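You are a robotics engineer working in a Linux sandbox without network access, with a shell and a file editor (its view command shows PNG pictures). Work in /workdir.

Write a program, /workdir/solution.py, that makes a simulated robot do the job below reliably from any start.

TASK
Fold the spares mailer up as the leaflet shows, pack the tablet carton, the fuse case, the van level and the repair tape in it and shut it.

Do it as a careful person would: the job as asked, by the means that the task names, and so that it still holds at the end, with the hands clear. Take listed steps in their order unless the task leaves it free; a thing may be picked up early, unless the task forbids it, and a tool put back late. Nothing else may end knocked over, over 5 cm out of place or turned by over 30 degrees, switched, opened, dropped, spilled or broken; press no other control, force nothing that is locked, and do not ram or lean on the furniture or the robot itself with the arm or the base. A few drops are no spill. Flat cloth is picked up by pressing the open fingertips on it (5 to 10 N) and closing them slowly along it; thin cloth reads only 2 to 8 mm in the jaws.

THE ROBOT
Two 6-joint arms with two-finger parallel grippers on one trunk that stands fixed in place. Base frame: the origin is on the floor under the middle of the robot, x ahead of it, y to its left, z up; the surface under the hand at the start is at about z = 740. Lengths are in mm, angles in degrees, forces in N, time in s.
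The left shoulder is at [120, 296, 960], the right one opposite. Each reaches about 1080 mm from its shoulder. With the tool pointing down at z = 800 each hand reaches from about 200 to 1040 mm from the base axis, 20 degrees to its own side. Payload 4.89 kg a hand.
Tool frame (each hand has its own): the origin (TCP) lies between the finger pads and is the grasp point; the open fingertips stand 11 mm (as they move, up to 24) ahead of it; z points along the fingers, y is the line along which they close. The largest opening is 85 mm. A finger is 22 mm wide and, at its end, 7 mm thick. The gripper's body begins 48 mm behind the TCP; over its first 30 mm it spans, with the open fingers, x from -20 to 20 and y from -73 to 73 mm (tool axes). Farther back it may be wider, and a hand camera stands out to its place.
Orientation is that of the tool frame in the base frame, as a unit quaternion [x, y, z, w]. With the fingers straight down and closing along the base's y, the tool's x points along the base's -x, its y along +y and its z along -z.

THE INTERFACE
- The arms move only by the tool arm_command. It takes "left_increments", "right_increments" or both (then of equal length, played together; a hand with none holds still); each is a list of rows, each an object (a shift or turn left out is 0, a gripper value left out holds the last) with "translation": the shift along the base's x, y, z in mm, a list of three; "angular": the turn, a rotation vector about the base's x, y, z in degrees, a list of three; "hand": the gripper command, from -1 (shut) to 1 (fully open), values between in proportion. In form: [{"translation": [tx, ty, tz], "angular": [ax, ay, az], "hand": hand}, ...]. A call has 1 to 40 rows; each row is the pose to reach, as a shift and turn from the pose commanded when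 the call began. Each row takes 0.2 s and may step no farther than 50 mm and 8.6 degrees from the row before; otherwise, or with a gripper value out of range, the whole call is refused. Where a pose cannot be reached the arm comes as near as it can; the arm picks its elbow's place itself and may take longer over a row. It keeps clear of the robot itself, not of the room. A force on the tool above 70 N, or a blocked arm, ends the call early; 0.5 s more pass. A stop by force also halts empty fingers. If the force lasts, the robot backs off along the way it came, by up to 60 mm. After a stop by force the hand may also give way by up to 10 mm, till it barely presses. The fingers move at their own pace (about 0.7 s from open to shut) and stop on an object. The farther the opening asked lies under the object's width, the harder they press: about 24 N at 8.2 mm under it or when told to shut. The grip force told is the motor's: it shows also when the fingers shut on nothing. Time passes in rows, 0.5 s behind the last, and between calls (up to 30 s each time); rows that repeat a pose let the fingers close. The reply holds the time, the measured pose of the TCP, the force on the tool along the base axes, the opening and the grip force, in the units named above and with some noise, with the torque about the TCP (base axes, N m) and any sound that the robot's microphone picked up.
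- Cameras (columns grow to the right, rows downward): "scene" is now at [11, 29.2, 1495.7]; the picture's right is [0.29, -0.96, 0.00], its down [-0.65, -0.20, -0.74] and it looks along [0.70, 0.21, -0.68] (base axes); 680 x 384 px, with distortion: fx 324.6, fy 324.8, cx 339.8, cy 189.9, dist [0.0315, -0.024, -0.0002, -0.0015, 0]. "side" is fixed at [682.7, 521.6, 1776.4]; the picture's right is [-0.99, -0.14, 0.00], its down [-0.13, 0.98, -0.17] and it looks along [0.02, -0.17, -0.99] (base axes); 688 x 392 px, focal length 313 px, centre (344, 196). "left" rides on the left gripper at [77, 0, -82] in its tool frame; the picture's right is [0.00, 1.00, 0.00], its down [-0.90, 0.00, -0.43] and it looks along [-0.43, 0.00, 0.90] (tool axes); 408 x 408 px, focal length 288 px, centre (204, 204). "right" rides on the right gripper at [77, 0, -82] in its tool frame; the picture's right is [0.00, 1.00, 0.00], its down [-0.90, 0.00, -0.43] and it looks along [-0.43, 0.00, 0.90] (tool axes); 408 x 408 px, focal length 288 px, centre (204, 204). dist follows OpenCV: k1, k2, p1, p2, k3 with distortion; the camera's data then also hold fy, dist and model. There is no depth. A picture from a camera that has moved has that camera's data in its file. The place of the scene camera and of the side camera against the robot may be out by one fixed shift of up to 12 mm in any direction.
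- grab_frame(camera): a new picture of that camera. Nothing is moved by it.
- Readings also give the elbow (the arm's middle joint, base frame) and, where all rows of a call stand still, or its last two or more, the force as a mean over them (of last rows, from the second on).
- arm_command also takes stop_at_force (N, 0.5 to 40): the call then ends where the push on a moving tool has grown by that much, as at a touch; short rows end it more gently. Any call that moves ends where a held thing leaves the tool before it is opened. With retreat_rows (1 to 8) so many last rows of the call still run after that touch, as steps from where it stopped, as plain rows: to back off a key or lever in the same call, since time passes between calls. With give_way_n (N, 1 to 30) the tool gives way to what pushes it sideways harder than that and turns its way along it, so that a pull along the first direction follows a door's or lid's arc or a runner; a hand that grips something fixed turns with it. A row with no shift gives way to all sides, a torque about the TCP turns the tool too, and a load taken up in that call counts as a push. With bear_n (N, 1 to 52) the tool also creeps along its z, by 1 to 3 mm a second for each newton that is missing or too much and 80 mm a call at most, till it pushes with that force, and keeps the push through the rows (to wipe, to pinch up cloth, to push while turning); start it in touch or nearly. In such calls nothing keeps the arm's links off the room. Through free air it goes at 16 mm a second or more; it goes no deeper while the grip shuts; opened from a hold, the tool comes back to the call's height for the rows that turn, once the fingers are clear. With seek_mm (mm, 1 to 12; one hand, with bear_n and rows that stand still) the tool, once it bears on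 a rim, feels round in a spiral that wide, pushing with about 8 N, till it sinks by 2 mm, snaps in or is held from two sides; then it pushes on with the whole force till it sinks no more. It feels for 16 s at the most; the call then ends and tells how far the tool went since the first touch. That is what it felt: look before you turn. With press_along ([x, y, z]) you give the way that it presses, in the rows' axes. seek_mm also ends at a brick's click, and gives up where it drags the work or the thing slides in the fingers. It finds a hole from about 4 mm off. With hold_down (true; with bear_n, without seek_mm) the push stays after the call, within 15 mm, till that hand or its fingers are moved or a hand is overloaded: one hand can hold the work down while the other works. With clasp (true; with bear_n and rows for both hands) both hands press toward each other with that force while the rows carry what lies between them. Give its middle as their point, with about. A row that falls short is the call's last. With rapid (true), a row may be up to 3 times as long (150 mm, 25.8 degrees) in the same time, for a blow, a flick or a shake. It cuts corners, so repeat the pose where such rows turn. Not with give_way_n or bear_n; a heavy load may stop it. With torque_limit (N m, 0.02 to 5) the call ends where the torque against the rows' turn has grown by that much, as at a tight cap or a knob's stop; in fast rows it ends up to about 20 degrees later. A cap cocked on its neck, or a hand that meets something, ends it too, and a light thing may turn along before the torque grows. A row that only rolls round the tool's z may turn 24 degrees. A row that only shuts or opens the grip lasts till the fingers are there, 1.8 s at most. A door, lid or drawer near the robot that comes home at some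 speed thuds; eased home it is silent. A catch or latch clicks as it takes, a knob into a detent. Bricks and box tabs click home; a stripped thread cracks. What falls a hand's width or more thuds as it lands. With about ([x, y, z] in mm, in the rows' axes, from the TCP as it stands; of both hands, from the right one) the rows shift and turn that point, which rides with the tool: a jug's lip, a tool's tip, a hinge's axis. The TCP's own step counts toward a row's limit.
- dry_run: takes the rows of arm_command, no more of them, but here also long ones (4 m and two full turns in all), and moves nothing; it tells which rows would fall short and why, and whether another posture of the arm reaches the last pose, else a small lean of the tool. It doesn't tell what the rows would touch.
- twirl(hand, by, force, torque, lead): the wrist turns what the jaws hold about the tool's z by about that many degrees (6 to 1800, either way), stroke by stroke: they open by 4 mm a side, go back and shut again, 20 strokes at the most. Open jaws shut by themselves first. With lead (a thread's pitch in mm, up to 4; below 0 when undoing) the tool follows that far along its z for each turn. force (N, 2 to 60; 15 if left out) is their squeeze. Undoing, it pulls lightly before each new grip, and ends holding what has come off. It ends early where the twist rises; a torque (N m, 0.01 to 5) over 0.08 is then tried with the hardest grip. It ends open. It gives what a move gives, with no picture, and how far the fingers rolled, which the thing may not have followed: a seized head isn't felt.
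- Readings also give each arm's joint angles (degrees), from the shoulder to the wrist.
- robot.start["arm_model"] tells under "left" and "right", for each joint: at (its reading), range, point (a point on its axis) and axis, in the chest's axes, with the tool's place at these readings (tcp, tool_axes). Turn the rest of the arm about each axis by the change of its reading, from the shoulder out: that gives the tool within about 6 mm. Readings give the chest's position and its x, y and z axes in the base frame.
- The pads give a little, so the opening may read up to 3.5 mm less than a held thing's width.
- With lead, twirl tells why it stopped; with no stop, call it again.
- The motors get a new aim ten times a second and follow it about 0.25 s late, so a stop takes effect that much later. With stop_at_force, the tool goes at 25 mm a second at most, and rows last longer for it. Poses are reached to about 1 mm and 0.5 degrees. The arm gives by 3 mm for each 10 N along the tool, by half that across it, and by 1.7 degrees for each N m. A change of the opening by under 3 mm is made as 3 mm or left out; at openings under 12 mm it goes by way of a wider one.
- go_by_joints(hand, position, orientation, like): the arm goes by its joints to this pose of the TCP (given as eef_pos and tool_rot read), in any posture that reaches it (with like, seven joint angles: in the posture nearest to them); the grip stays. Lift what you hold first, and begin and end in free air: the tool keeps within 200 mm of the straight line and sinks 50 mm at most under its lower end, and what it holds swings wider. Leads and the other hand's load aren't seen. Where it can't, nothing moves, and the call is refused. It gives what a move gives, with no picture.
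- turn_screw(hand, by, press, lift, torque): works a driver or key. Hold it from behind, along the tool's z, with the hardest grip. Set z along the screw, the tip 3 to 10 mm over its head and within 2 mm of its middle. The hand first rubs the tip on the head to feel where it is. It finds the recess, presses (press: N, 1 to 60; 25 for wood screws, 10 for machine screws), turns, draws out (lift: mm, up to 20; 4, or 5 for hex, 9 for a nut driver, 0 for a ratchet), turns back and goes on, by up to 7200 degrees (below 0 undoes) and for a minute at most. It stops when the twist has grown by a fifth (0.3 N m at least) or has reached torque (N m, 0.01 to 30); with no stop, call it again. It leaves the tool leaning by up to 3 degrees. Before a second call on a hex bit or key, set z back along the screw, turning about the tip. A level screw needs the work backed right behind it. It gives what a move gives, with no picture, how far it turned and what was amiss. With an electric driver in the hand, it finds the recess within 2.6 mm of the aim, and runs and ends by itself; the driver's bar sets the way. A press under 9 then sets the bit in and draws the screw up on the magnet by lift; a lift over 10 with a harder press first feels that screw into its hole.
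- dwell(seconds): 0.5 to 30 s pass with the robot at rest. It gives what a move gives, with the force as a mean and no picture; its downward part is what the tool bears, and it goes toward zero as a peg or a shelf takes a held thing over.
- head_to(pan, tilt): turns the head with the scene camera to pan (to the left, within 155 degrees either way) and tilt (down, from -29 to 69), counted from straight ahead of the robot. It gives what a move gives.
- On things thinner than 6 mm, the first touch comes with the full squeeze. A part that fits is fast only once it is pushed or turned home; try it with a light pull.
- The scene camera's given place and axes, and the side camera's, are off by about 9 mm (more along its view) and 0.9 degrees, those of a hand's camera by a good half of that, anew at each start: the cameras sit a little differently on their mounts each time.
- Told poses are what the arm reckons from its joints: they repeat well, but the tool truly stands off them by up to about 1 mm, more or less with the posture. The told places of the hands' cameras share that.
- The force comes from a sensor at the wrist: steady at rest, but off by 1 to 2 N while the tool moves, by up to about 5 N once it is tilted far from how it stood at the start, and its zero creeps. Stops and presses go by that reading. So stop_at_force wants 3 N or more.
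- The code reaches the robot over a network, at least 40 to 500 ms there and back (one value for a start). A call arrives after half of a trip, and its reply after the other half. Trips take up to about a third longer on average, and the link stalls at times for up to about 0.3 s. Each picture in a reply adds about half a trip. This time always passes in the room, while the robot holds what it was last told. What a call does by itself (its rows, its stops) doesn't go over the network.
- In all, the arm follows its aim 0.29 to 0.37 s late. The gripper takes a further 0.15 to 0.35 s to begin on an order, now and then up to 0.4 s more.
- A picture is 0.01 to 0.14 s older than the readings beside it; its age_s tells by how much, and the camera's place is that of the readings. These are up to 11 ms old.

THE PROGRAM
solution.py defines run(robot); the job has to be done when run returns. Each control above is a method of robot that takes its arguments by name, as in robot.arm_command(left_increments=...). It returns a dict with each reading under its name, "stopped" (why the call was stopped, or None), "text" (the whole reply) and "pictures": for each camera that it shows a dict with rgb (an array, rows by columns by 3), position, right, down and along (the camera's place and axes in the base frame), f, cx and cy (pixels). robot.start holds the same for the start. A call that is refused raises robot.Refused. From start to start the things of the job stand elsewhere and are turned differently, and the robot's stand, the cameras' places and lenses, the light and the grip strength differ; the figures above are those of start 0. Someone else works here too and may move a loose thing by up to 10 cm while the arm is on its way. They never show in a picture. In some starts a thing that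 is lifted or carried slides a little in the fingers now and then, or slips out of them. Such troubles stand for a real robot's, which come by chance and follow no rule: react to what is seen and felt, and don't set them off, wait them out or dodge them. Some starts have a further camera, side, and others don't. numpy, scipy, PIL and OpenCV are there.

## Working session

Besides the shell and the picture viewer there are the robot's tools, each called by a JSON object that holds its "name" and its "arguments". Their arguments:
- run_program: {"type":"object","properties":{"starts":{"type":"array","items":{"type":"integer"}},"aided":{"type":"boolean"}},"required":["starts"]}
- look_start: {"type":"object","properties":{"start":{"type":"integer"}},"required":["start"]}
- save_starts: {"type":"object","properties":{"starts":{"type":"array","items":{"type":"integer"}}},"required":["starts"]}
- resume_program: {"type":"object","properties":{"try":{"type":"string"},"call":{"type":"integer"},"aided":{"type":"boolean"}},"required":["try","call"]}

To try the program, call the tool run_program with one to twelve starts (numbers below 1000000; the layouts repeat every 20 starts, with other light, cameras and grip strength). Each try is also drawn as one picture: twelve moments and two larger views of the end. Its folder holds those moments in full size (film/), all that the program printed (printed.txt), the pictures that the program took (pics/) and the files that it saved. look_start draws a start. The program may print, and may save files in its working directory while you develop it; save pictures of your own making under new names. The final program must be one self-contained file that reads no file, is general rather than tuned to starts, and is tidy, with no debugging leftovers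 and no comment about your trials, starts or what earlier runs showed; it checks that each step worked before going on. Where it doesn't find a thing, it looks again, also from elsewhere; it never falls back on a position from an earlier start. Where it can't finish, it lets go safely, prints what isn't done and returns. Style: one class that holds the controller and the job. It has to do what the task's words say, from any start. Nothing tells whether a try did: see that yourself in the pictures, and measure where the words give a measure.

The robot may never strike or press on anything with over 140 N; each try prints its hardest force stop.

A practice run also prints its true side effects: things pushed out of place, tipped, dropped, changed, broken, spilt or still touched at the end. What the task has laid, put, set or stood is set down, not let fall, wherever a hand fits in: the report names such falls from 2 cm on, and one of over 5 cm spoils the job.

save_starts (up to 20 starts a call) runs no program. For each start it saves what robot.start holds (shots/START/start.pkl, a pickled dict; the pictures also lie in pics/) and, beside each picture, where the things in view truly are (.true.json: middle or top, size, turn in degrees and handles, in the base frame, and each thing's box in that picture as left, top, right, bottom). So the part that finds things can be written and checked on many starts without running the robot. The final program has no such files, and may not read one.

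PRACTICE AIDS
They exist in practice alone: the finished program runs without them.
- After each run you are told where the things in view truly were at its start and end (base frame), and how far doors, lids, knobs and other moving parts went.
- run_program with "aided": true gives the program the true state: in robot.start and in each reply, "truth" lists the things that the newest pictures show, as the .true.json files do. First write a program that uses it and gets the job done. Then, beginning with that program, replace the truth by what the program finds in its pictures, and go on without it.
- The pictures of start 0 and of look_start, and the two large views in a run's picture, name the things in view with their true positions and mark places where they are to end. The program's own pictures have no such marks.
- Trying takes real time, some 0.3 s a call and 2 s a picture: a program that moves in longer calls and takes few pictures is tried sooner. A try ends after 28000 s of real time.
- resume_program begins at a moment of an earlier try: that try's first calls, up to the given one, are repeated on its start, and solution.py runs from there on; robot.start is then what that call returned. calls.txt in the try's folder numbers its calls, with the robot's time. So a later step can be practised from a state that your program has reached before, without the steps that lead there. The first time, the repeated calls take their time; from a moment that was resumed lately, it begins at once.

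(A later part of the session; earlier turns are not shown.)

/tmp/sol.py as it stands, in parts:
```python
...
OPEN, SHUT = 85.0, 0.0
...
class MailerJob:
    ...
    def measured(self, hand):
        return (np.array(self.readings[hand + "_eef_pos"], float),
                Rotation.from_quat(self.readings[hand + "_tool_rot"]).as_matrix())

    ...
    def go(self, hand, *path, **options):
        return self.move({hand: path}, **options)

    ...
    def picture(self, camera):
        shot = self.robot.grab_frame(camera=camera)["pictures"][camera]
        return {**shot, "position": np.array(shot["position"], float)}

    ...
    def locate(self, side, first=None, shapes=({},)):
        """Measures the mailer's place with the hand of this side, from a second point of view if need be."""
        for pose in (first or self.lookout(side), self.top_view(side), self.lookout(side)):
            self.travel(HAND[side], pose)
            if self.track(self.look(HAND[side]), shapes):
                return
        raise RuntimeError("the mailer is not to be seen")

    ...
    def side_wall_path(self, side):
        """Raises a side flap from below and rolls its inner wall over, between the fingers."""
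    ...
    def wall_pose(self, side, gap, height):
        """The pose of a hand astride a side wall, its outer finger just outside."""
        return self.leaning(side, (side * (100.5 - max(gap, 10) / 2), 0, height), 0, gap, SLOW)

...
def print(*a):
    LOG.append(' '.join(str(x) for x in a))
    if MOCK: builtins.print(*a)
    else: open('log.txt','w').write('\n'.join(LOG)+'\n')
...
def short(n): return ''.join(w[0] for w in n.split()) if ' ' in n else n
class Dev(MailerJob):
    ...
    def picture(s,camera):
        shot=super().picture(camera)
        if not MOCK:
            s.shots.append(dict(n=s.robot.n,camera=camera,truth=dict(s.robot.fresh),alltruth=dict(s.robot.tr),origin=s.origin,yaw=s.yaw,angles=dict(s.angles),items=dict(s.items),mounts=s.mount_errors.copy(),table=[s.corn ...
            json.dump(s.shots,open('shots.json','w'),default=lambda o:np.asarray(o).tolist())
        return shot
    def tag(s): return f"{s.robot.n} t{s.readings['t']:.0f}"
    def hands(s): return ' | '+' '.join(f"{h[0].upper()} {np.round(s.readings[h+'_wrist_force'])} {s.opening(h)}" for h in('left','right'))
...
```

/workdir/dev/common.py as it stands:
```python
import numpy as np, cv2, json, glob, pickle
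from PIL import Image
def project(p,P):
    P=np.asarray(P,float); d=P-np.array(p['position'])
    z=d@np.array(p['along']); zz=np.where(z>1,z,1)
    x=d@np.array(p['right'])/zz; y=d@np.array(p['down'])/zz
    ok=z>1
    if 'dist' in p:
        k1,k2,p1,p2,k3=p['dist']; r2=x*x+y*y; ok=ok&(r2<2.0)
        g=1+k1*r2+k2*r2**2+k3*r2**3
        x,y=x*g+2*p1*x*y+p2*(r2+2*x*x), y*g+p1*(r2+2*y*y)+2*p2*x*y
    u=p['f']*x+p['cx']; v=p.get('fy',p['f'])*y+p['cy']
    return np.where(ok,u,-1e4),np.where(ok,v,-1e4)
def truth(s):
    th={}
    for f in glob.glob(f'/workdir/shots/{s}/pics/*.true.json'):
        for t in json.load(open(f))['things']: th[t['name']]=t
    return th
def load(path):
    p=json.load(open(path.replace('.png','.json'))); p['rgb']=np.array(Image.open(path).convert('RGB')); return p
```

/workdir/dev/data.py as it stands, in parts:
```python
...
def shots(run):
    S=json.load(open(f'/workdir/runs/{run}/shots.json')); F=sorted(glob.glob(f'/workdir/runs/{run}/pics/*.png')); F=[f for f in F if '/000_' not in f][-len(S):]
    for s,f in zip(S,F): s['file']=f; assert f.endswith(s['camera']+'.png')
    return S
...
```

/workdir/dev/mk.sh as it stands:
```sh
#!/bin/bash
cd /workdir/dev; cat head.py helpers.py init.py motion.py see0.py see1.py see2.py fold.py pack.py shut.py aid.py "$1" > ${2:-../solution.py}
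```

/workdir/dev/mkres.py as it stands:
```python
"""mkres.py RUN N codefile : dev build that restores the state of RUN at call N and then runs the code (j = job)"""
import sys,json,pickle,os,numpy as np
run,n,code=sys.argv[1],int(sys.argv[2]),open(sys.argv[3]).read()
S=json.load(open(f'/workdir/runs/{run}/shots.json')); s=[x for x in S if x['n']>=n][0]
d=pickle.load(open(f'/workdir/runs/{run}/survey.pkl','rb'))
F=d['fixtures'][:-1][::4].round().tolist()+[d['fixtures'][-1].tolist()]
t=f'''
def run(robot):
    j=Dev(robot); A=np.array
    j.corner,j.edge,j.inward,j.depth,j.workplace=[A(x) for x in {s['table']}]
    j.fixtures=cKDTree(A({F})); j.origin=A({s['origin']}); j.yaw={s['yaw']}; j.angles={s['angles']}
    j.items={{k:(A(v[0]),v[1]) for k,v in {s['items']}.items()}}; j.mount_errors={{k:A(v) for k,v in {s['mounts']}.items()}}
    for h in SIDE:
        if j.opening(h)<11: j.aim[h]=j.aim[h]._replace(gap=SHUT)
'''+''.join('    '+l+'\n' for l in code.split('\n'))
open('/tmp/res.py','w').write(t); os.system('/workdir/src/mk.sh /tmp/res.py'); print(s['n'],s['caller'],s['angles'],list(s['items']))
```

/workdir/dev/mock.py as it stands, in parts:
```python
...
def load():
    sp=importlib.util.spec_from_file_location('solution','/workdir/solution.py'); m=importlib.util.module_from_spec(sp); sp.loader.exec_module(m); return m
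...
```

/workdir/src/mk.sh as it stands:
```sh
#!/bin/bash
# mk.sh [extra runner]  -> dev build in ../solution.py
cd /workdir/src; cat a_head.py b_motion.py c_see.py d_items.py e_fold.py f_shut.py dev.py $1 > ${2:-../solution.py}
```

```bash
cd /workdir; grep -n "" runs/034_start131/log.txt | sed -n '/^[0-9]*:1[6-9][0-9] t/,$p' | cut -c1-190 | head -70; grep -h "latch_side\|TEXT" runs/03[124]*/log.txt | cut -c1-170
```

```text
37:161 t370 track r True 0.30 moved 1 off [-0.7  0.4] -0.2 tilt 0 rfe=95 front=83
38:163 t378 pinch['right', 'front wall']   | L [ 0.  0. -0.] 67.2 R [ 0. -1.  1.] 2.7
39:166 t384 track l True 0.21 moved 4 off [1.2 2.1] 0.1 tilt 0 rfe=95
40:169 t397 wait[4] off [0.2 2.1] 0.1 tilt 0 lfe=165 rfe=95  | L [-0. -0.  1.] 0.0 R [-1. -1.  0.] 3.2
41:173 t404 track l True 0.21 moved 1 off [1.7 2.1] 0.1 tilt 0 rfe=95 lfe=97
42:      crease left front ear 100.0 true 96.6
43:176 t416 pinch['left', 'back wall']   | L [ 1. -0.  2.] 2.7 R [-0. -2.  1.] 2.7
44:184 t434 track r True 0.25 moved 2 off [-0.5  0.7] -0.4 tilt 1 lfe=97 front=83
45:187 t446 wait[4] off [-0.5 -0.3] -0.4 tilt 1 rbe=160 rfe=95 lfe=96  | L [-1.  0.  4.] 3.2 R [-1. -3.  0.] 0.0
46:191 t454 track r True 0.24 moved 1 off [-0.   0.1] 0.0 tilt 1 lfe=96 front=83
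47:      crease right back ear 94.0 true None
48:   TEXT 197 heard: click, click latch_side_wall/roll_side_wall
49:198 t475 latch_side_wall[1] off [-0.   0.1] -1.0 tilt 0 lfe=96  | L [-4. -2.  4.] 3.2 R [2. 1. 3.] 9.5
50:204 t486 track l True 0.21 moved 2 off [0.9 0.5] 0.2 tilt 0 
51:207 t498 wait[4] off [0.9 0.5] -0.8 tilt 0 lbe=157 lfe=96  | L [-4.  0.  3.] 0.0 R [-0. -1.  5.] 9.5
52:211 t506 track l True 0.19 moved 0 off [0.4 0.4] 0.3 tilt 0 
53:      crease left back ear 94.0 true None
54:219 t531 latch_side_wall[-1] off [-0.6  0.4] 0.3 tilt 1 lwt=73 liw=99 low=89 lbe=90 lfe=90  | L [ 0. -3. -0.] 13.9 R [-0.  5.  4.] 9.2
55:Trying again: the left wall did not latch.
56:226 t543 track r True 0.20 moved 7 off [ 0.9 -0.1] -0.2 tilt 0 liw=59 lwt=53 lfe=89 low=51 lbe=89
57:228 t550 pinch['right', 'right wall']   | L [ 0.  0. -0.] 41.1 R [ 0.  0. -0.] 9.5
58:231 t553 track l True 0.12 moved 1 off [0.5 1. ] -0.6 tilt 0 
59:      crease left back ear 40.0 true None
60:   STOP 232 stopped in row 28 (right hand): the held thing left the tool; the commanded pose is now the measured one fold_ear/fold_left_side
61:   STOP 233 stopped in row 1 (right hand): the held thing left the tool; the commanded pose is now the measured one fold_ear/fold_left_side
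62:236 t570 wait[4] off [34.5  3.6] -3.6 tilt 0 low=91 lbe=111 lwt=53 liw=59 lfe=111  | L [-1. 31.  4.] 0.0 R [ -2. -30.   5.] 10.0
63:240 t577 track l False 0.08 moved 0 off [24.5  1.7] -1.6 tilt 0 
64:243 t582 track l True 0.14 moved 50 off [-24.2  -3.9] 1.6 tilt 0 
65:      crease left back ear 16.0 true None
66:246 t596 wait[4] off [ -9.4 -44.3] 25.6 tilt 1 lbe=92 rw=-10  | L [-2. 18.  4.] 0.0 R [ -2. -18.   1.] 19.6
67:250 t603 track l False 0.08 moved 0 off [-25.  -9.] 1.6 tilt 1 lw=8
68:253 t608 track l True 0.14 moved 12 off [-13.2  -6.5] 1.5 tilt 1 
69:      crease left back ear 0.0 true None
70:   STOP 254 stopped in row 30 (right hand): the held thing left the tool; the commanded pose is now the measured one fold_ear/fold_left_side
71:   STOP 255 stopped in row 1 (right hand): the held thing left the tool; the commanded pose is now the measured one fold_ear/fold_left_side
72:258 t625 wait[4] off [ 24.7 -26.9] 13.5 tilt 0 lbe=91 low=61 liw=59 lwt=54 lw=94  | L [ 1. 34. 19.] 0.0 R [ -3. -29.   5.] 14.5
73:262 t635 track l True 0.10 moved 15 off [0.8 0.1] 0.3 tilt 0 front=89 lw=52
74:Trying again: the left back ear will not stay in.
75:267 t644 track r True 0.22 moved 4 off [-0.2 -3. ] 1.4 tilt 0 lw=52 liw=58 lwt=61 lfe=96 low=44
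76:269 t651 pinch['right', 'right wall']   | L [-0. -0.  0.] 85.2 R [ 0.  0. -0.] 9.5
77:272 t654 track l True 0.11 moved 3 off [0.6 1.4] 0.4 tilt 0 front=89 lw=52
78:      crease left back ear 110.0 true None
79:280 t678 latch_side_wall[-1] off [2.6 1.4] -0.6 tilt 0 liw=64 lwt=58 lfe=86 low=46  | L [-4. -2. 37.] 36.7 R [ 1. -4.  0.] 9.5
80:Trying again: the left wall did not latch.
81:287 t695 track r True 0.22 moved 26 off [ 0.1 -0.6] 0.5 tilt 0 lw=59 liw=60 lfe=84 lwt=54 low=34 lbe=79 lid=8 front=89
82:289 t702 pinch['right', 'right wall']   | L [1. 0. 0.] 65.3 R [ 0.  0. -0.] 9.5
83:292 t704 track l True 0.14 moved 7 off [-6.2 -2.9] 1.3 tilt 0 front=89 back=86 lid=7 lw=58
84:      crease left back ear 108.0 true None
85:300 t729 latch_side_wall[-1] off [-3.8 -0.2] -0.7 tilt 0 liw=66 lwt=55 lbe=115 lfe=86 low=50  | L [-3. -1. 35.] 30.4 R [ 1. -6.  2.] 9.5
86:Stopped: the left wall did not latch.  Not done: folding the mailer, packing it, shutting it.
87:307 t752 end off [-2.7  0.7] -0.7 tilt 0 lid=8 front=89  | L [1. 1. 0.] 58.8 R [ 0.  0. -0.] 37.6
   TEXT 206 heard: click, click latch_side_wall/roll_side_wall
207 t451 latch_side_wall[1] off [ 0.  -0.5] -0.7 tilt 0   | L [-3. -1.  8.] 3.2 R [-2. -2. 13.] 9.5
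   TEXT 226 heard: click, click latch_side_wall/roll_side_wall
227 t500 latch_side_wall[-1] off [-0.8 -0.3] -0.1 tilt 0   | L [-0.  3.  5.] 9.5 R [-1.  0. 15.] 9.5
   TEXT 213 heard: click, click latch_side_wall/roll_side_wall
214 t443 latch_side_wall[1] off [-0.7  1.1] 0.7 tilt 0 lfe=95  | L [-0.  3.  1.] 3.2 R [ 0. -3. 10.] 9.6
   TEXT 233 heard: click, click latch_side_wall/roll_side_wall
234 t488 latch_side_wall[-1] off [0.1 0.6] 0.5 tilt 0   | L [2. 0. 2.] 9.2 R [ 1.  2. 12.] 9.6
   TEXT 203 heard: click, click latch_side_wall/roll_side_wall
204 t447 latch_side_wall[1] off [-0.1 -2.1] 0.3 tilt 0   | L [-4. -2.  6.] 3.1 R [0. 1. 6.] 9.5
   TEXT 223 heard: click, click latch_side_wall/roll_side_wall
224 t493 latch_side_wall[-1] off [-0.2 -0.2] 0.2 tilt 0   | L [ 0. -3.  6.] 9.2 R [0. 3. 6.] 9.5
   TEXT 197 heard: click, click latch_side_wall/roll_side_wall
198 t432 latch_side_wall[1] off [-0.8  0.9] -0.1 tilt 0 lfe=94  | L [-1. -2.  6.] 3.1 R [2. 1. 4.] 9.6
   TEXT 218 heard: click, click latch_side_wall/roll_side_wall
219 t485 latch_side_wall[-1] off [-1. -2.] -0.3 tilt 0   | L [-2. -3. 10.] 9.6 R [1. 4. 7.] 9.6
   TEXT 201 heard: click, click latch_side_wall/roll_side_wall
202 t437 latch_side_wall[1] off [-0.9 -0.4] 0.2 tilt 0   | L [-2. -4.  4.] 3.2 R [-2.  2.  8.] 9.7
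   TEXT 221 heard: click, click latch_side_wall/roll_side_wall
222 t484 latch_side_wall[-1] off [ 0.4 -0.8] -0.1 tilt 0   | L [-0. -3.  5.] 9.4 R [ 1.  4. 10.] 9.7
   TEXT 208 heard: click, click latch_side_wall/roll_side_wall
209 t446 latch_side_wall[1] off [-1.2 -1.4] -0.6 tilt 0   | L [-5. -3.  8.] 3.1 R [1. 3. 5.] 9.3
   TEXT 229 heard: click, click latch_side_wall/roll_side_wall
230 t497 latch_side_wall[-1] off [-0.7 -0.4] -0.3 tilt 0   | L [ 0.  2. 10.] 9.3 R [-0. -1.  6.] 9.3
   TEXT 190 heard: click, click latch_side_wall/roll_side_wall
191 t412 latch_side_wall[1] off [-0.6  2.3] -0.3 tilt 0   | L [ 0. -1.  6.] 2.8 R [-0.  2. 11.] 9.6
   TEXT 213 heard: click, click latch_side_wall/roll_side_wall
215 t471 latch_side_wall[-1] off [-0.5  1.2] -0.6 tilt 0   | L [-4.  3. 20.] 9.6 R [ 3. -1. 10.] 9.6
   TEXT 189 heard: click, click latch_side_wall/roll_side_wall
190 t380 latch_side_wall[1] off [-0.4 -0.6] -0.3 tilt 0   | L [-1. -7. 10.] 3.2 R [-1.  6. 11.] 9.5
   TEXT 209 heard: click, click latch_side_wall/roll_side_wall
210 t424 latch_side_wall[-1] off [-1.1 -0.8] 0.3 tilt 0   | L [-4.  4. 17.] 9.5 R [ 1.  0. 13.] 9.5
   TEXT 204 heard: click, click latch_side_wall/roll_side_wall
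205 t490 latch_side_wall[1] off [-0.6  0.6] -0.6 tilt 0   | L [-2. -2.  6.] 2.8 R [-2. -1. 16.] 9.7
   TEXT 224 heard: click, click latch_side_wall/roll_side_wall
225 t543 latch_side_wall[-1] off [-0.9 -0.3] 0.2 tilt 0   | L [ 0. -0.  2.] 9.7 R [ 0.  1. 21.] 9.7
   TEXT 189 heard: click, click latch_side_wall/roll_side_wall
190 t392 latch_side_wall[1] off [-0.9 -0.8] -0.6 tilt 0   | L [ 3. -3.  8.] 3.1 R [2. 3. 5.] 9.6
   TEXT 209 heard: click, click latch_side_wall/roll_side_wall
210 t438 latch_side_wall[-1] off [-0.4 -2.1] 0.3 tilt 0   | L [-4.  1. 16.] 9.6 R [ 2.  1. 10.] 9.2
   TEXT 213 heard: click, click latch_side_wall/roll_side_wall
214 t525 latch_side_wall[1] off [ 0.4 -0.5] -0.3 tilt 0   | L [-4. -3.  3.] 3.2 R [2. 1. 3.] 9.2
   TEXT 233 heard: click, click latch_side_wall/roll_side_wall
234 t578 latch_side_wall[-1] off [ 0.5 -0.3] 0.5 tilt 0   | L [ 1. -0.  1.] 9.6 R [0. 1. 6.] 9.6
   TEXT 212 heard: click, click latch_side_wall/roll_side_wall
213 t426 latch_side_wall[1] off [-0.  -1.3] -0.4 tilt 0   | L [-1. -1.  6.] 3.2 R [-2. -1. 11.] 9.5
   TEXT 232 heard: click, click latch_side_wall/roll_side_wall
233 t471 latch_side_wall[-1] off [-0.7  0.9] -0.4 tilt 0   | L [-2.  2. 13.] 9.5 R [-0.  5. 12.] 9.5
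   STOP 196 stopped in row 11 (right hand): the held thing left the tool; the commanded pose is now the measured one latch_side_wall/roll_side_wall
203 t468 latch_side_wall[1] off [-1.  -1.4] -0.4 tilt 0 rwt=76 riw=104 row=90 rbe=90 rfe=90  | L [ 1. -1.  0.] 3.3 R [-3. -0. 24.] 9.6
227 t528 latch_side_wall[1] off [-1.4 -1. ] 0.7 tilt 0 rwt=79 riw=102 row=90 rbe=90 rfe=90  | L [ 1. -5.  6.] 3.3 R [-4.  3. 21.] 9.6
251 t589 latch_side_wall[1] off [-1.3 -0.1] 0.5 tilt 0 rwt=79 riw=101 row=90 rfe=90 rbe=90  | L [ 2. -6.  4.] 3.3 R [-7.  3. 22.] 9.6
275 t650 latch_side_wall[1] off [-0.9  1.1] 1.5 tilt 0 rwt=79 riw=102 row=90 rfe=90 rbe=90  | L [ 1. -1.  7.] 2.6 R [-5.  1. 22.] 9.6
   TEXT 208 heard: click, click latch_side_wall/roll_side_wall
209 t441 latch_side_wall[1] off [0.7 1.4] 0.3 tilt 0   | L [ 0. -2.  9.] 3.2 R [-2. -2. 12.] 9.5
   TEXT 228 heard: click, click latch_side_wall/roll_side_wall
229 t489 latch_side_wall[-1] off [-0.6 -0.3] 0.3 tilt 0   | L [-3.  1. 15.] 9.5 R [ 1.  3. 12.] 9.5
   TEXT 197 heard: click, click latch_side_wall/roll_side_wall
198 t475 latch_side_wall[1] off [-0.   0.1] -1.0 tilt 0 lfe=96  | L [-4. -2.  4.] 3.2 R [2. 1. 3.] 9.5
219 t531 latch_side_wall[-1] off [-0.6  0.4] 0.3 tilt 1 lwt=73 liw=99 low=89 lbe=90 lfe=90  | L [ 0. -3. -0.] 13.9 R [-0.  5.  4.] 9.2
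280 t678 latch_side_wall[-1] off [2.6 1.4] -0.6 tilt 0 liw=64 lwt=58 lfe=86 low=46  | L [-4. -2. 37.] 36.7 R [ 1. -4.  0.] 9.5
300 t729 latch_side_wall[-1] off [-3.8 -0.2] -0.7 tilt 0 liw=66 lwt=55 lbe=115 lfe=86 low=50  | L [-3. -1. 35.] 30.4 R [ 1. -6.  2.] 9.5
   TEXT 219 heard: click, click latch_side_wall/roll_side_wall
220 t472 latch_side_wall[1] off [-0.7  0.6] -0.1 tilt 0   | L [-0.  2. -1.] 3.2 R [-0.  2. 11.] 9.5
   TEXT 241 heard: click, click latch_side_wall/roll_side_wall
242 t528 latch_side_wall[-1] off [-0.4 -0. ] -0.4 tilt 0   | L [2. 0. 5.] 9.5 R [-1.  2. 14.] 9.5
   TEXT 204 heard: click, click latch_side_wall/roll_side_wall
205 t405 latch_side_wall[1] off [-0.3 -0.5] -0.3 tilt 0   | L [-1. -1.  1.] 3.2 R [-1.  2. 15.] 9.7
   TEXT 224 heard: click, click latch_side_wall/roll_side_wall
225 t450 latch_side_wall[-1] off [-1.1  0.4] -0.7 tilt 0   | L [-2.  0.  9.] 9.7 R [-0.  1. 16.] 9.7
   TEXT 197 heard: click, click latch_side_wall/roll_side_wall
198 t407 latch_side_wall[1] off [0.5 0.8] -0.4 tilt 0   | L [3. 0. 9.] 3.1 R [1. 4. 6.] 9.5
   TEXT 217 heard: click, click latch_side_wall/roll_side_wall
218 t454 latch_side_wall[-1] off [-0.5 -1.8] -0.4 tilt 0   | L [-1. -1. 11.] 9.5 R [1. 0. 8.] 9.5
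   TEXT 197 heard: click, click latch_side_wall/roll_side_wall
198 t415 latch_side_wall[1] off [ 0.1 -1.3] 0.0 tilt 0 lfe=95  | L [ 0. -0.  2.] 3.1 R [2. 1. 4.] 9.1
   TEXT 217 heard: click, click latch_side_wall/roll_side_wall
219 t463 latch_side_wall[-1] off [0.2 0.2] 0.0 tilt 0   | L [ 2. -2.  4.] 9.1 R [0. 1. 5.] 9.4
   TEXT 206 heard: click, click latch_side_wall/roll_side_wall
207 t414 latch_side_wall[1] off [0.2 0.5] -0.2 tilt 0   | L [-3.  0.  1.] 2.7 R [-4. -2. 13.] 9.7
   TEXT 226 heard: click, click latch_side_wall/roll_side_wall
227 t460 latch_side_wall[-1] off [-0.8 -0.6] -0.3 tilt 0   | L [-3.  2. 15.] 9.7 R [ 0.  3. 13.] 9.7
```

```bash
cd /workdir; ls runs/034_start127; sed -n 192,206p runs/034_start127/calls.txt | cut -c1-400; echo; sed -n 193,200p runs/034_start131/calls.txt | cut -c1-300; sed -n 212,221p runs/034_start131/calls.txt | cut -c1-300; python3 - <<'E'
import json
for r in ('034_start127','034_start131'):
    S=json.load(open(f'runs/{r}/shots.json'))
    for s in S:
        if 'latch_side_wall' in ' '.join(s['caller']) or s['caller'][0]=='note' and 195<s['n']<230:
            print(r,s['n'],s['caller'][:3],{k:v.get('now') for k,v in s['truth'].items() if 'now' in v})
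    print(S[-1]['truth'].get('spares mailer'))
E
```

```text
calls.txt
film
film.png
log.txt
pics
printed.txt
shots.json
solution.py
survey.pkl
192 439.9 s arm_command
193 441.9 s arm_command
194 443.3 s arm_command
195 448.9 s arm_command
196 451.9 s arm_command
197 453.3 s arm_command
198 455.9 s arm_command
199 459.2 s arm_command
200 461.7 s arm_command
201 465.1 s arm_command
202 467.7 s arm_command
203 467.9 s grab_frame
204 470.4 s arm_command
205 472.4 s arm_command
206 474.1 s arm_command

193 460.9 s arm_command
194 462.4 s arm_command
195 468.0 s arm_command
196 472.2 s arm_command
197 474.9 s arm_command
198 475.2 s grab_frame
199 477.3 s arm_command
200 479.5 s arm_command
212 510.2 s arm_command
213 512.3 s arm_command
214 514.0 s arm_command
215 519.7 s arm_command
216 523.8 s arm_command
217 527.2 s arm_command
218 530.6 s arm_command
219 531.1 s grab_frame
220 533.9 s arm_command
221 535.9 s arm_command
034_start127 203 ['note', 'f', 'roll_side_wall'] {'right wall top': 76.2, 'right inner wall': 104.1, 'left back ear': 0.3, 'right outer wall': 89.9, 'right back ear': 89.5, 'right front ear': 89.5, 'left outer wall': 0.8, 'left wing': 0.4, 'right wing': 0.3, 'left wall top': 1.2}
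034_start127 227 ['note', 'f', 'roll_side_wall'] {'right wall top': 78.7, 'left back ear': -0.4, 'right inner wall': 101.7, 'right outer wall': 89.7, 'right back ear': 89.5, 'right front ear': 89.5, 'left outer wall': 0.9, 'left wing': 0.4, 'right wing': 0.3, 'left wall top': 1.3}
{'name': 'spares mailer', 'centre': [502.0, 34.0, 741.0], 'size': [196.0, 113.0, 3.0], 'yaw': -78.0, 'tilt': 0, 'foot_top_z': [740.0, 743.0]}
034_start131 198 ['note', 'f', 'roll_side_wall'] {'right inner wall': 99.0, 'right outer wall': 89.7, 'right wall top': 81.4, 'left back ear': 0.4, 'right back ear': 89.5, 'right front ear': 89.5, 'left outer wall': 0.7, 'left wing': 0.5, 'left wall top': 1.2, 'left front ear': 96.5}
034_start131 207 ['note', 'f', 'fold_ear'] {'right inner wall': 99.0, 'right outer wall': 89.7, 'right wall top': 81.4, 'left back ear': 156.6, 'right back ear': 89.5, 'right front ear': 89.5, 'left front ear': 96.5, 'left outer wall': 0.7, 'back': 89.5, 'left wall top': 1.2}
034_start131 219 ['note', 'f', 'roll_side_wall'] {'left wall top': 73.3, 'right inner wall': 98.7, 'right outer wall': 89.7, 'right wall top': 81.7, 'left inner wall': 99.0, 'left outer wall': 89.3, 'right back ear': 89.5, 'right front ear': 89.5, 'left back ear': 89.5, 'left front ear': 89.5}
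{'name': 'spares mailer', 'centre': [499.0, 11.0, 741.0], 'size': [196.0, 113.0, 3.0], 'yaw': -83.0, 'tilt': 0, 'foot_top_z': [740.0, 743.0]}
```

```bash
cd /workdir; python3 - <<'E'
import json
for r in ('034_start127','034_start131'):
    S=json.load(open(f'runs/{r}/shots.json'))
    for s in S:
        if 180<s['n']<232: print(r,s['n'],s['camera'],s['caller'][:3],{''.join(w[0] for w in k.split()) if ' ' in k else k:v.get('now') for k,v in s['truth'].items() if 'now' in v and abs(v['now'])>3})
E
ls runs/034_start127/pics | sed -n 40,70p | tr '\n' ' '; cat dev/crop.py
```

```text
034_start127 184 right ['look', 'locate', 'fold_ear'] {'lfe': 95.0, 'back': 89.8, 'front': 83.4}
034_start127 187 scene ['note', 'f', 'fold_ear'] {'rbe': 159.5, 'rfe': 92.9, 'back': 89.8, 'lfe': 95.0}
034_start127 191 right ['look', 'locate', 'fold_ear'] {'lfe': 95.0, 'back': 89.8, 'front': 83.3}
034_start127 203 scene ['note', 'f', 'roll_side_wall'] {'rwt': 76.2, 'riw': 104.1, 'row': 89.9, 'rbe': 89.5, 'rfe': 89.5}
034_start127 210 left ['look', 'locate', 'retake_back_wall'] {'rwt': 76.4, 'rfe': 89.5, 'riw': 102.7, 'row': 89.7, 'rbe': 89.9, 'front': 83.2}
034_start127 216 right ['look', 'locate', 'fold_ear'] {'lfe': 94.9, 'back': 89.2, 'front': 83.1}
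034_start127 227 scene ['note', 'f', 'roll_side_wall'] {'rwt': 78.7, 'riw': 101.7, 'row': 89.7, 'rbe': 89.5, 'rfe': 89.5}
034_start131 184 right ['look', 'locate', 'fold_ear'] {'lfe': 96.6, 'back': 88.6, 'front': 83.3}
034_start131 187 scene ['note', 'f', 'fold_ear'] {'rbe': 159.6, 'rfe': 95.1, 'back': 88.5, 'lfe': 96.5}
034_start131 191 right ['look', 'locate', 'fold_ear'] {'lfe': 96.5, 'back': 88.5, 'front': 83.2}
034_start131 198 scene ['note', 'f', 'roll_side_wall'] {'riw': 99.0, 'row': 89.7, 'rwt': 81.4, 'rbe': 89.5, 'rfe': 89.5, 'lfe': 96.5}
034_start131 204 left ['look', 'locate', 'fold_ear'] {'riw': 99.0, 'row': 89.7, 'rwt': 81.4, 'rbe': 89.5, 'rfe': 89.5, 'back': 89.6, 'front': 87.5}
034_start131 207 scene ['note', 'f', 'fold_ear'] {'riw': 99.0, 'row': 89.7, 'rwt': 81.4, 'lbe': 156.6, 'rbe': 89.5, 'rfe': 89.5, 'lfe': 96.5, 'back': 89.5}
034_start131 211 left ['look', 'locate', 'fold_ear'] {'riw': 99.0, 'row': 89.7, 'rwt': 81.4, 'rbe': 89.5, 'rfe': 89.5, 'back': 89.5, 'front': 87.8}
034_start131 219 scene ['note', 'f', 'roll_side_wall'] {'lwt': 73.3, 'riw': 98.7, 'row': 89.7, 'rwt': 81.7, 'liw': 99.0, 'low': 89.3, 'rbe': 89.5, 'rfe': 89.5, 'lbe': 89.5, 'lfe': 89.5}
034_start131 226 right ['look', 'locate', 'fold_left_side'] {'liw': 59.1, 'lwt': 53.3, 'lfe': 88.7, 'low': 50.8, 'lbe': 88.9, 'rwt': 81.3}
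034_start131 231 left ['look', 'locate', 'fold_ear'] {'riw': 99.0, 'row': 89.7, 'rwt': 81.4, 'rbe': 89.5, 'rfe': 89.5, 'back': 89.3, 'front': 88.5}
063_left.png 066_left.json 066_left.png 070_left.json 070_left.png 075_left.json 075_left.png 090_left.json 090_left.png 096_right.json 096_right.png 110_left.json 110_left.png 116_right.json 116_right.png 129_left.json 129_left.png 138_left.json 138_left.png 147_left.json 147_left.png 158_scene.json 158_scene.png 160_scene.json 160_scene.png 163_right.json 163_right.png 167_scene.json 167_scene.png 171_right.json 171_right.png import json,glob,sys,numpy as np,cv2
from PIL import Image
from common import *
run=sys.argv[1]; cam=sys.argv[2]; a,b=int(sys.argv[3]),int(sys.argv[4]); cols=int(sys.argv[5]); Z=int(sys.argv[6]) if len(sys.argv)>6 else 320
S=json.load(open(f'../runs/{run}/shots.json')); F=[f for f in sorted(glob.glob(f'../runs/{run}/pics/*.png'))]
F=F[-len(S):]
out=[]
for s,f in zip(S,F):
    if not(a<=s['n']<=b) or s['camera'] not in cam: continue
    p=load(f); im=p['rgb']
    if s['camera']=='scene' and s['origin']:
        u,v=project(p,np.array(s['origin'])+(0,0,110)); W=75; K=Z/2/W
        im=cv2.warpAffine(im,np.array([[K,0,K*(W-u+.5)],[0,K,K*(W-v+.5)]],float),(Z,Z),flags=cv2.INTER_CUBIC)
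    else: im=cv2.resize(im,(Z,Z),interpolation=cv2.INTER_AREA)
    im=np.clip(255*(im/255.)**.8,0,255).astype('u1'); cv2.putText(im,str(s['n']),(3,14),0,.5,(255,255,0),1)
    out.append(im)
while len(out)%cols: out.append(out[0]*0)
Image.fromarray(np.vstack([np.hstack(out[i:i+cols]) for i in range(0,len(out),cols)])).save('/tmp/m.png'); print(len(out))
```

```bash
cd /workdir/dev; python3 crop.py 034_start127 left,right 190 220 3 600
```

```text
3
```

View /tmp/m.png

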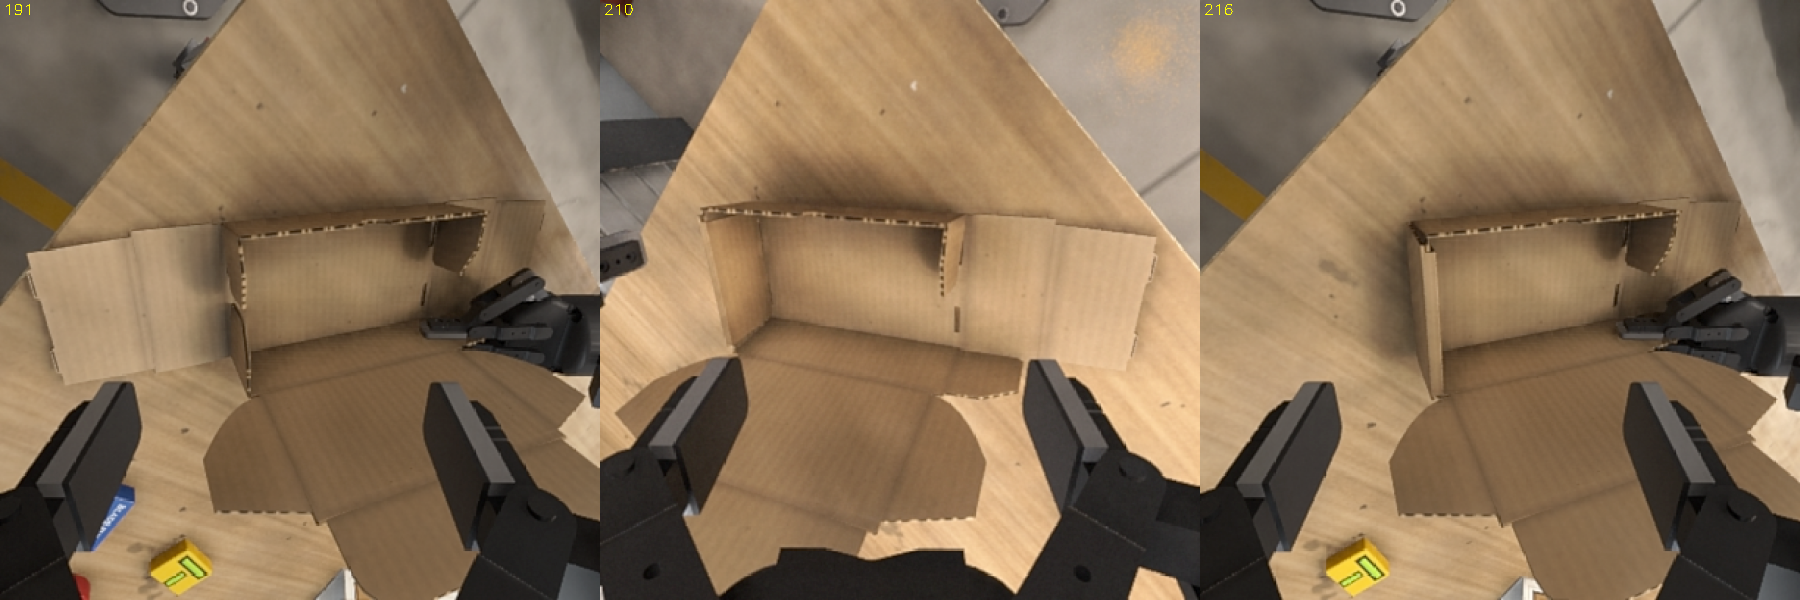

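```bash
cd /workdir/dev; cat > /tmp/c2.py <<'E'
side=1; hand='right'
def st(tag):
    j.picture('scene'); print(j.tag(),tag,{short(k):t['now'] for k,t in j.robot.fresh.items() if 'now' in t and abs(t['now'])>3},'tilt',j.robot.tr['spares mailer']['tilt'],j.hands(),j.readings[hand+'_grasp_force'],'z %.1f'%(j.measured(hand)[0][2]-740-24.3))
j.aim[hand]=j.aim[hand]._replace(gap=SHUT)
st('start')
j.go(hand,*[j.wall_pose(side,20,18)]*3); st('open')
j.go(hand,j.wall_pose(side,20,75),*[j.wall_pose(side,SHUT,75)]*4); st('above')
for h in (62,60,58,56,54,52):
    j.go(hand,*[j.wall_pose(side,SHUT,h)]*3); st('press %d'%h)
j.go(hand,j.wall_pose(side,SHUT,75)); st('up')
j.locate(1); st('end')
E
python3 mkres.py 034_start127 202 /tmp/c2.py
```

```text
203 ['note', 'f', 'roll_side_wall', 'fold_right_side', 'insist', 'fold'] {'base': 0.0, 'front': 86.0, 'back': 90.0, 'lid': 0.0, 'tuck': 0.0, 'right front ear': 80.0, 'right back ear': 94.0, 'right outer wall': 0.0, 'right wall top': 0.0, 'right inner wall': 0.0, 'right wing': 0.0, 'left front ear': 96.0, 'left back ear': 0.0, 'left outer wall': 0.0, 'left wall top': 0.0, 'left inner wall': 0.0, 'left wing': 0.0} ['tablet carton', 'fuse case', 'van level', 'repair tape']
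```

{"name": "resume_program", "arguments": {"try": "034_start127", "call": 202, "aided": true}}

```text
start 127: the program ran to its end; ended at 493 s after 23 calls; force stops 0; side effects: spares back is still touched; spares left back ear is still touched; picture: runs/035_start127/film.png
truly, at the start (base frame, mm): spares mailer middle [748.0, 360.0, 741.0], turned -116.0 degrees; tablet carton middle [1058.0, 505.0, 749.0], turned 104.0 degrees; spares mailer inside top [751.0, 358.0, 743.0], turned -116.0 degrees; fuse case middle [946.0, 470.0, 749.0], turned 47.0 degrees; van level middle [572.0, 169.0, 748.0], turned 68.0 degrees; repair tape middle [718.0, 73.0, 749.0], turned 24.0 degrees; spares mailer right inner wall middle [664.0, 187.0, 741.0], turned to 0.0 degrees (shut 90.0, open 0.0); spares mailer left front ear middle [725.0, 504.0, 741.0], turned to -0.0 degrees (shut 90.0, open 0.0); spares mailer front wall middle [671.0, 397.0, 741.0], turned to 0.0 degrees (shut 90.0, open 0.0); spares mailer right wall top middle [678.0, 216.0, 741.0], turned to 0.0 degrees (shut 90.0, open 0.0); spares mailer right outer wall middle [692.0, 245.0, 741.0], turned to -0.0 degrees (shut 90.0, open 0.0); spares mailer right front ear middle [620.0, 289.0, 741.0], turned to -0.0 degrees (shut 90.0, open 0.0); spares mailer right back ear middle [771.0, 215.0, 741.0], turned to 0.0 degrees (shut 90.0, open 0.0); spares mailer left outer wall middle [804.0, 474.0, 741.0], turned to -0.0 degrees (shut 90.0, open 0.0); spares mailer left wall top middle [818.0, 503.0, 741.0], turned to 0.0 degrees (shut 90.0, open 0.0); spares mailer left inner wall middle [832.0, 532.0, 741.0], turned to 0.0 degrees (shut 90.0, open 0.0)
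truly, at the end (base frame, mm): spares mailer middle [499.0, 47.0, 742.0], turned -91.0 degrees; tablet carton middle [682.0, 281.0, 749.0], turned 165.0 degrees; spares mailer inside top [503.0, 47.0, 743.0], turned -91.0 degrees; fuse case middle [681.0, -181.0, 749.0], turned -44.0 degrees; van level middle [792.0, -119.0, 748.0], turned 22.0 degrees; repair tape middle [780.0, -230.0, 749.0], turned 0.0 degrees; spares mailer left back ear middle [557.0, 166.0, 769.0], turned to 0.0 degrees (shut 90.0, open 0.0); spares mailer left outer wall middle [500.0, 175.0, 742.0], turned to 0.7 degrees (shut 90.0, open 0.0); spares mailer left lid wing middle [557.0, 155.0, 855.0], turned to 0.4 degrees (shut 90.0, open 0.0); spares mailer left front ear middle [467.0, 140.0, 770.0], turned to 94.9 degrees (shut 90.0, open 0.0); spares mailer left wall top middle [501.0, 207.0, 742.0], turned to 1.2 degrees (shut 90.0, open 0.0); spares mailer back wall middle [555.0, 46.0, 771.0], turned to 89.8 degrees (shut 90.0, open 0.0); spares mailer left inner wall middle [501.0, 239.0, 744.0], turned to 1.2 degrees (shut 90.0, open 0.0); spares mailer lid middle [556.0, 46.0, 855.0], turned to -0.2 degrees (shut 90.0, open 0.0); spares mailer right lid wing middle [554.0, -62.0, 855.0], turned to 0.3 degrees (shut 90.0, open 0.0); spares mailer front wall middle [441.0, 48.0, 770.0], turned to 87.9 degrees (shut 90.0, open 0.0)
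truly, parts that move: spares mailer right inner wall turns from 90 (shut) to 0 (open) degrees: 0 at the start, 0 to 110.4 on the way, 86.7 at the end; spares mailer left front ear turns from 90 (shut) to 0 (open) degrees: -0 at the start, -6.7 to 162.4 on the way, 94.9 at the end; spares mailer front wall turns from 90 (shut) to 0 (open) degrees: 0 at the start, 0 to 139.4 on the way, 87.9 at the end; spares mailer right wall top turns from 90 (shut) to 0 (open) degrees: 0 at the start, 0 to 93.7 on the way, 92.6 at the end; spares mailer right outer wall turns from 90 (shut) to 0 (open) degrees: -0 at the start, -0.1 to 90.4 on the way, 89.5 at the end; spares mailer right front ear turns from 90 (shut) to 0 (open) degrees: -0 at the start, -6.7 to 159.7 on the way, 89.5 at the end; spares mailer right back ear turns from 90 (shut) to 0 (open) degrees: 0 at the start, 0 to 159.5 on the way, 89.5 at the end; spares mailer left outer wall turns from 90 (shut) to 0 (open) degrees: -0 at the start, -0 to 2.5 on the way, 0.7 at the end
```

```bash
cd /workdir; cat $(ls -d runs/* | tail -1)/log.txt | cut -c1-220
```

```text
1 t468 start {'rwt': 76.2, 'riw': 104.1, 'row': 89.9, 'rbe': 89.5, 'rfe': 89.5} tilt 0  | L [ 1. -1.  0.] 3.3 R [-3. -0. 24.] 9.6 44.2 z 28.4
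3 t470 open {'riw': 103.0, 'row': 89.7, 'rwt': 76.1, 'rbe': 89.5, 'rfe': 89.5, 'lfe': 94.9} tilt 0  | L [ 3. -1.  2.] 3.3 R [ 0. -0.  0.] 20.1 0.0 z 8.5
5 t473 above {'rwt': 76.1, 'riw': 103.0, 'row': 89.7, 'rbe': 89.5, 'rfe': 89.5} tilt 0  | L [ 2. -1.  2.] 3.3 R [-0. -0. -0.] 0.0 33.0 z 65.4
   TEXT 6 heard: click, click _run_code/_run_module_as_main
7 t475 press 62 {'rwt': 82.4, 'riw': 96.8, 'row': 90.1, 'rbe': 89.7, 'rfe': 90.1, 'lfe': 94.9} tilt 0  | L [ 3. -0.  0.] 2.6 R [-5.  1. 19.] 0.0 34.1 z 60.3
9 t477 press 60 {'rwt': 85.1, 'riw': 95.4, 'row': 90.4, 'rbe': 90.0, 'rfe': 90.0, 'lfe': 94.9} tilt 0  | L [ 3. -0.  0.] 2.6 R [-6.  0. 23.] 0.0 33.7 z 60.0
11 t479 press 58 {'rwt': 88.0, 'riw': 92.4, 'row': 90.4, 'rbe': 90.0, 'rfe': 90.0, 'lfe': 94.9} tilt 0  | L [ 3. -1.  0.] 2.6 R [-4. -1. 28.] 0.0 33.8 z 59.7
13 t481 press 56 {'rwt': 89.6, 'riw': 90.9, 'row': 90.4, 'rbe': 90.0, 'rfe': 90.0, 'lfe': 94.9} tilt 0  | L [ 3. -0. -0.] 2.6 R [-4. -1. 30.] 0.0 34.0 z 59.6
15 t483 press 54 {'rwt': 91.4, 'row': 90.4, 'riw': 89.1, 'rbe': 90.0, 'rfe': 90.0, 'lfe': 94.9} tilt 0  | L [ 3. -1.  0.] 2.6 R [-6.  0. 35.] 0.0 33.9 z 59.5
17 t485 press 52 {'rwt': 93.7, 'row': 90.4, 'riw': 86.7, 'rbe': 90.0, 'rfe': 90.1, 'lfe': 94.9} tilt 0  | L [ 3.  0. -0.] 2.6 R [-7. -3. 40.] 0.0 34.2 z 59.3
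19 t487 up {'rwt': 92.6, 'row': 89.5, 'riw': 86.7, 'rbe': 89.5, 'rfe': 89.5, 'lfe': 94.9} tilt 0  | L [ 2. -1.  1.] 2.6 R [ 0.  0. -0.] 0.0 33.5 z 64.8
22 t492 track r True 0.22 moved 2 off [-2.8 -0.6] 0.1 tilt 0 
23 t492 end {'lfe': 94.9, 'back': 89.8, 'front': 87.9} tilt 0  | L [2. 0. 1.] 2.6 R [ 0.  0. -0.] 85.1 0.0 z 183.8
```

```bash
cd /workdir/dev; cat > /tmp/c2.py <<'E'
side=-1; hand='left'
def st(tag):
    j.picture('scene'); print(j.tag(),tag,{short(k):t['now'] for k,t in j.robot.fresh.items() if 'now' in t and abs(t['now'])>3 and 'left' in k},'tilt',j.robot.tr['spares mailer']['tilt'],j.robot.tr['spares mailer']['foot_top_z'],j.hands(),j.readings[hand+'_grasp_force'],'z %.1f'%(j.measured(hand)[0][2]-740-24.3))
j.aim[hand]=j.side_wall_path(side)[-1]; print(j.aim[hand].p-j.measured(hand)[0],j.aim[hand].gap)
st('start')
for gap,h in ((26,22),(26,12),(19,13.5),(13,14.5),(SHUT,15)):
    j.go(hand,*[j.wall_pose(side,gap,h)]*3); st('gap %s h %s'%(gap,h))
for h in (11,7,3):
    j.go(hand,*[j.wall_pose(side,SHUT,h)]*3); st('down %d'%h)
E
python3 mkres.py 034_start131 215 /tmp/c2.py
```

```text
219 ['note', 'f', 'roll_side_wall', 'fold_left_side', 'insist', 'fold'] {'base': 0.0, 'front': 86.0, 'back': 90.0, 'lid': 0.0, 'tuck': 0.0, 'right front ear': 90.0, 'right back ear': 90.0, 'right outer wall': 90.0, 'right wall top': 81.0, 'right inner wall': 99.0, 'right wing': 0.0, 'left front ear': 100.0, 'left back ear': 94.0, 'left outer wall': 0.0, 'left wall top': 0.0, 'left inner wall': 0.0, 'left wing': 0.0} ['tablet carton', 'fuse case', 'van level', 'repair tape']
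```

{"name": "resume_program", "arguments": {"try": "034_start131", "call": 215, "aided": true}}

```text
start 131: the program ran to its end; ended at 541 s after 17 calls; force stops 0; side effects: spares right side is still touched; spares right inner is still touched; spares left side is still touched; spares left inner is still touched; picture: runs/036_start131/film.png
truly, at the start (base frame, mm): spares mailer middle [743.0, 390.0, 741.0], turned -107.0 degrees; tablet carton middle [960.0, 550.0, 749.0], turned 116.0 degrees; spares mailer inside top [747.0, 389.0, 743.0], turned -107.0 degrees; fuse case middle [1102.0, 439.0, 749.0], turned -43.0 degrees; van level middle [673.0, 100.0, 748.0], turned -49.0 degrees; repair tape middle [510.0, 144.0, 749.0], turned -160.0 degrees; spares mailer right inner wall middle [688.0, 207.0, 741.0], turned to 0.0 degrees (shut 90.0, open 0.0); spares mailer front wall middle [661.0, 415.0, 741.0], turned to 0.0 degrees (shut 90.0, open 0.0); spares mailer right front ear middle [628.0, 300.0, 741.0], turned to -0.0 degrees (shut 90.0, open 0.0); spares mailer right wall top middle [697.0, 237.0, 741.0], turned to 0.0 degrees (shut 90.0, open 0.0); spares mailer left front ear middle [697.0, 529.0, 741.0], turned to -0.0 degrees (shut 90.0, open 0.0); spares mailer right outer wall middle [706.0, 268.0, 741.0], turned to -0.0 degrees (shut 90.0, open 0.0)
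truly, at the end (base frame, mm): spares mailer middle [484.0, 81.0, 741.0], turned -90.0 degrees; tablet carton middle [669.0, 310.0, 749.0], turned 169.0 degrees; spares mailer inside top [488.0, 81.0, 743.0], turned -90.0 degrees; fuse case middle [842.0, 199.0, 749.0], turned -25.0 degrees; van level middle [782.0, -119.0, 748.0], turned 23.0 degrees; repair tape middle [709.0, -210.0, 749.0], turned 166.0 degrees; spares mailer left inner wall middle [484.0, 173.0, 772.0], turned to 98.3 degrees (shut 90.0, open 0.0); spares mailer left outer wall middle [484.0, 179.0, 771.0], turned to 89.9 degrees (shut 90.0, open 0.0); spares mailer right inner wall middle [483.0, -11.0, 772.0], turned to 98.9 degrees (shut 90.0, open 0.0); spares mailer right outer wall middle [483.0, -17.0, 771.0], turned to 89.7 degrees (shut 90.0, open 0.0); spares mailer right wall top middle [483.0, -14.0, 800.0], turned to 81.5 degrees (shut 90.0, open 0.0); spares mailer left wall top middle [484.0, 176.0, 800.0], turned to 82.1 degrees (shut 90.0, open 0.0); spares mailer left back ear middle [516.0, 176.0, 769.0], turned to 89.5 degrees (shut 90.0, open 0.0); spares mailer right back ear middle [515.0, -14.0, 769.0], turned to 89.5 degrees (shut 90.0, open 0.0); spares mailer left front ear middle [452.0, 176.0, 770.0], turned to 89.5 degrees (shut 90.0, open 0.0); spares mailer right front ear middle [451.0, -14.0, 770.0], turned to 89.5 degrees (shut 90.0, open 0.0)
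truly, parts that move: spares mailer right inner wall turns from 90 (shut) to 0 (open) degrees: 0 at the start, 0 to 109.8 on the way, 98.9 at the end; spares mailer front wall turns from 90 (shut) to 0 (open) degrees: 0 at the start, 0 to 139.4 on the way, 87.8 at the end; spares mailer right front ear turns from 90 (shut) to 0 (open) degrees: -0 at the start, -6.7 to 162.3 on the way, 89.5 at the end; spares mailer right wall top turns from 90 (shut) to 0 (open) degrees: 0 at the start, 0 to 87.9 on the way, 81.5 at the end; spares mailer left front ear turns from 90 (shut) to 0 (open) degrees: -0 at the start, -6.7 to 165.3 on the way, 89.5 at the end; spares mailer right outer wall turns from 90 (shut) to 0 (open) degrees: -0 at the start, -0.2 to 90.3 on the way, 89.7 at the end; spares mailer right back ear turns from 90 (shut) to 0 (open) degrees: 0 at the start, 0 to 159.6 on the way, 89.5 at the end; spares mailer right lid wing turns from 90 (shut) to 0 (open) degrees: 0 at the start, 0 to 1.1 on the way, 1 at the end
```

```bash
cd /workdir; cat $(ls -d runs/* | tail -1)/log.txt | cut -c1-220
```

```text
[ 0.2  0.8 -0.6] 34.884316372839116
1 t520 start {'liw': 48.0, 'lwt': 98.3, 'low': 89.4, 'lfe': 92.1, 'lbe': 91.6} tilt 0 [740.0, 743.0]  | L [-1. -0.  2.] 35.2 R [-0. -0.  6.] 9.2 0.8 z 21.0
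3 t522 gap 26 h 22 {'liw': 56.4, 'lwt': 98.1, 'low': 88.9, 'lbe': 89.8, 'lfe': 89.8} tilt 0 [740.0, 743.0]  | L [ 1. -2. -0.] 26.9 R [-2.  2.  6.] 9.5 1.5 z 22.3
5 t524 gap 26 h 12 {'liw': 61.6, 'low': 89.0, 'lwt': 98.2, 'lbe': 89.4, 'lfe': 89.5} tilt 0 [740.0, 743.0]  | L [ 1. -1.  1.] 26.4 R [-2.  1.  6.] 9.5 0.3 z 12.5
7 t527 gap 19 h 13.5 {'liw': 73.5, 'low': 88.9, 'lwt': 89.9, 'lbe': 89.4, 'lfe': 89.4} tilt 0 [740.0, 744.0]  | L [ 0. -3.  0.] 23.1 R [-0.  6.  5.] 9.5 11.0 z 14.3
9 t530 gap 13 h 14.5 {'liw': 94.7, 'low': 89.1, 'lwt': 75.8, 'lbe': 89.5, 'lfe': 89.4} tilt 0 [740.0, 744.0]  | L [ 0. -4.  0.] 17.2 R [0. 6. 4.] 9.5 9.7 z 14.8
11 t533 gap 0.0 h 15 {'liw': 108.7, 'low': 89.9, 'lwt': 71.5, 'lbe': 89.5, 'lfe': 89.5} tilt 0 [740.0, 743.0]  | L [ 1. -0. -1.] 9.5 R [-1.  2.  6.] 9.5 19.6 z 15.1
13 t536 down 11 {'liw': 107.6, 'low': 90.0, 'lwt': 72.6, 'lbe': 89.6, 'lfe': 89.6} tilt 0 [740.0, 743.0]  | L [-2.  1. 10.] 9.2 R [1. 2. 4.] 9.5 19.5 z 14.7
15 t538 down 7 {'liw': 105.7, 'low': 90.0, 'lwt': 74.5, 'lbe': 89.6, 'lfe': 89.6} tilt 0 [740.0, 743.0]  | L [-4.  1. 19.] 9.2 R [1. 3. 3.] 9.5 19.6 z 14.5
   TEXT 16 heard: click, click _run_code/_run_module_as_main
17 t540 down 3 {'liw': 98.4, 'low': 89.9, 'lwt': 82.0, 'lbe': 89.5, 'lfe': 89.5} tilt 0 [740.0, 743.0]  | L [-5. -1. 26.] 9.5 R [0. 2. 3.] 9.2 19.4 z 13.1
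```

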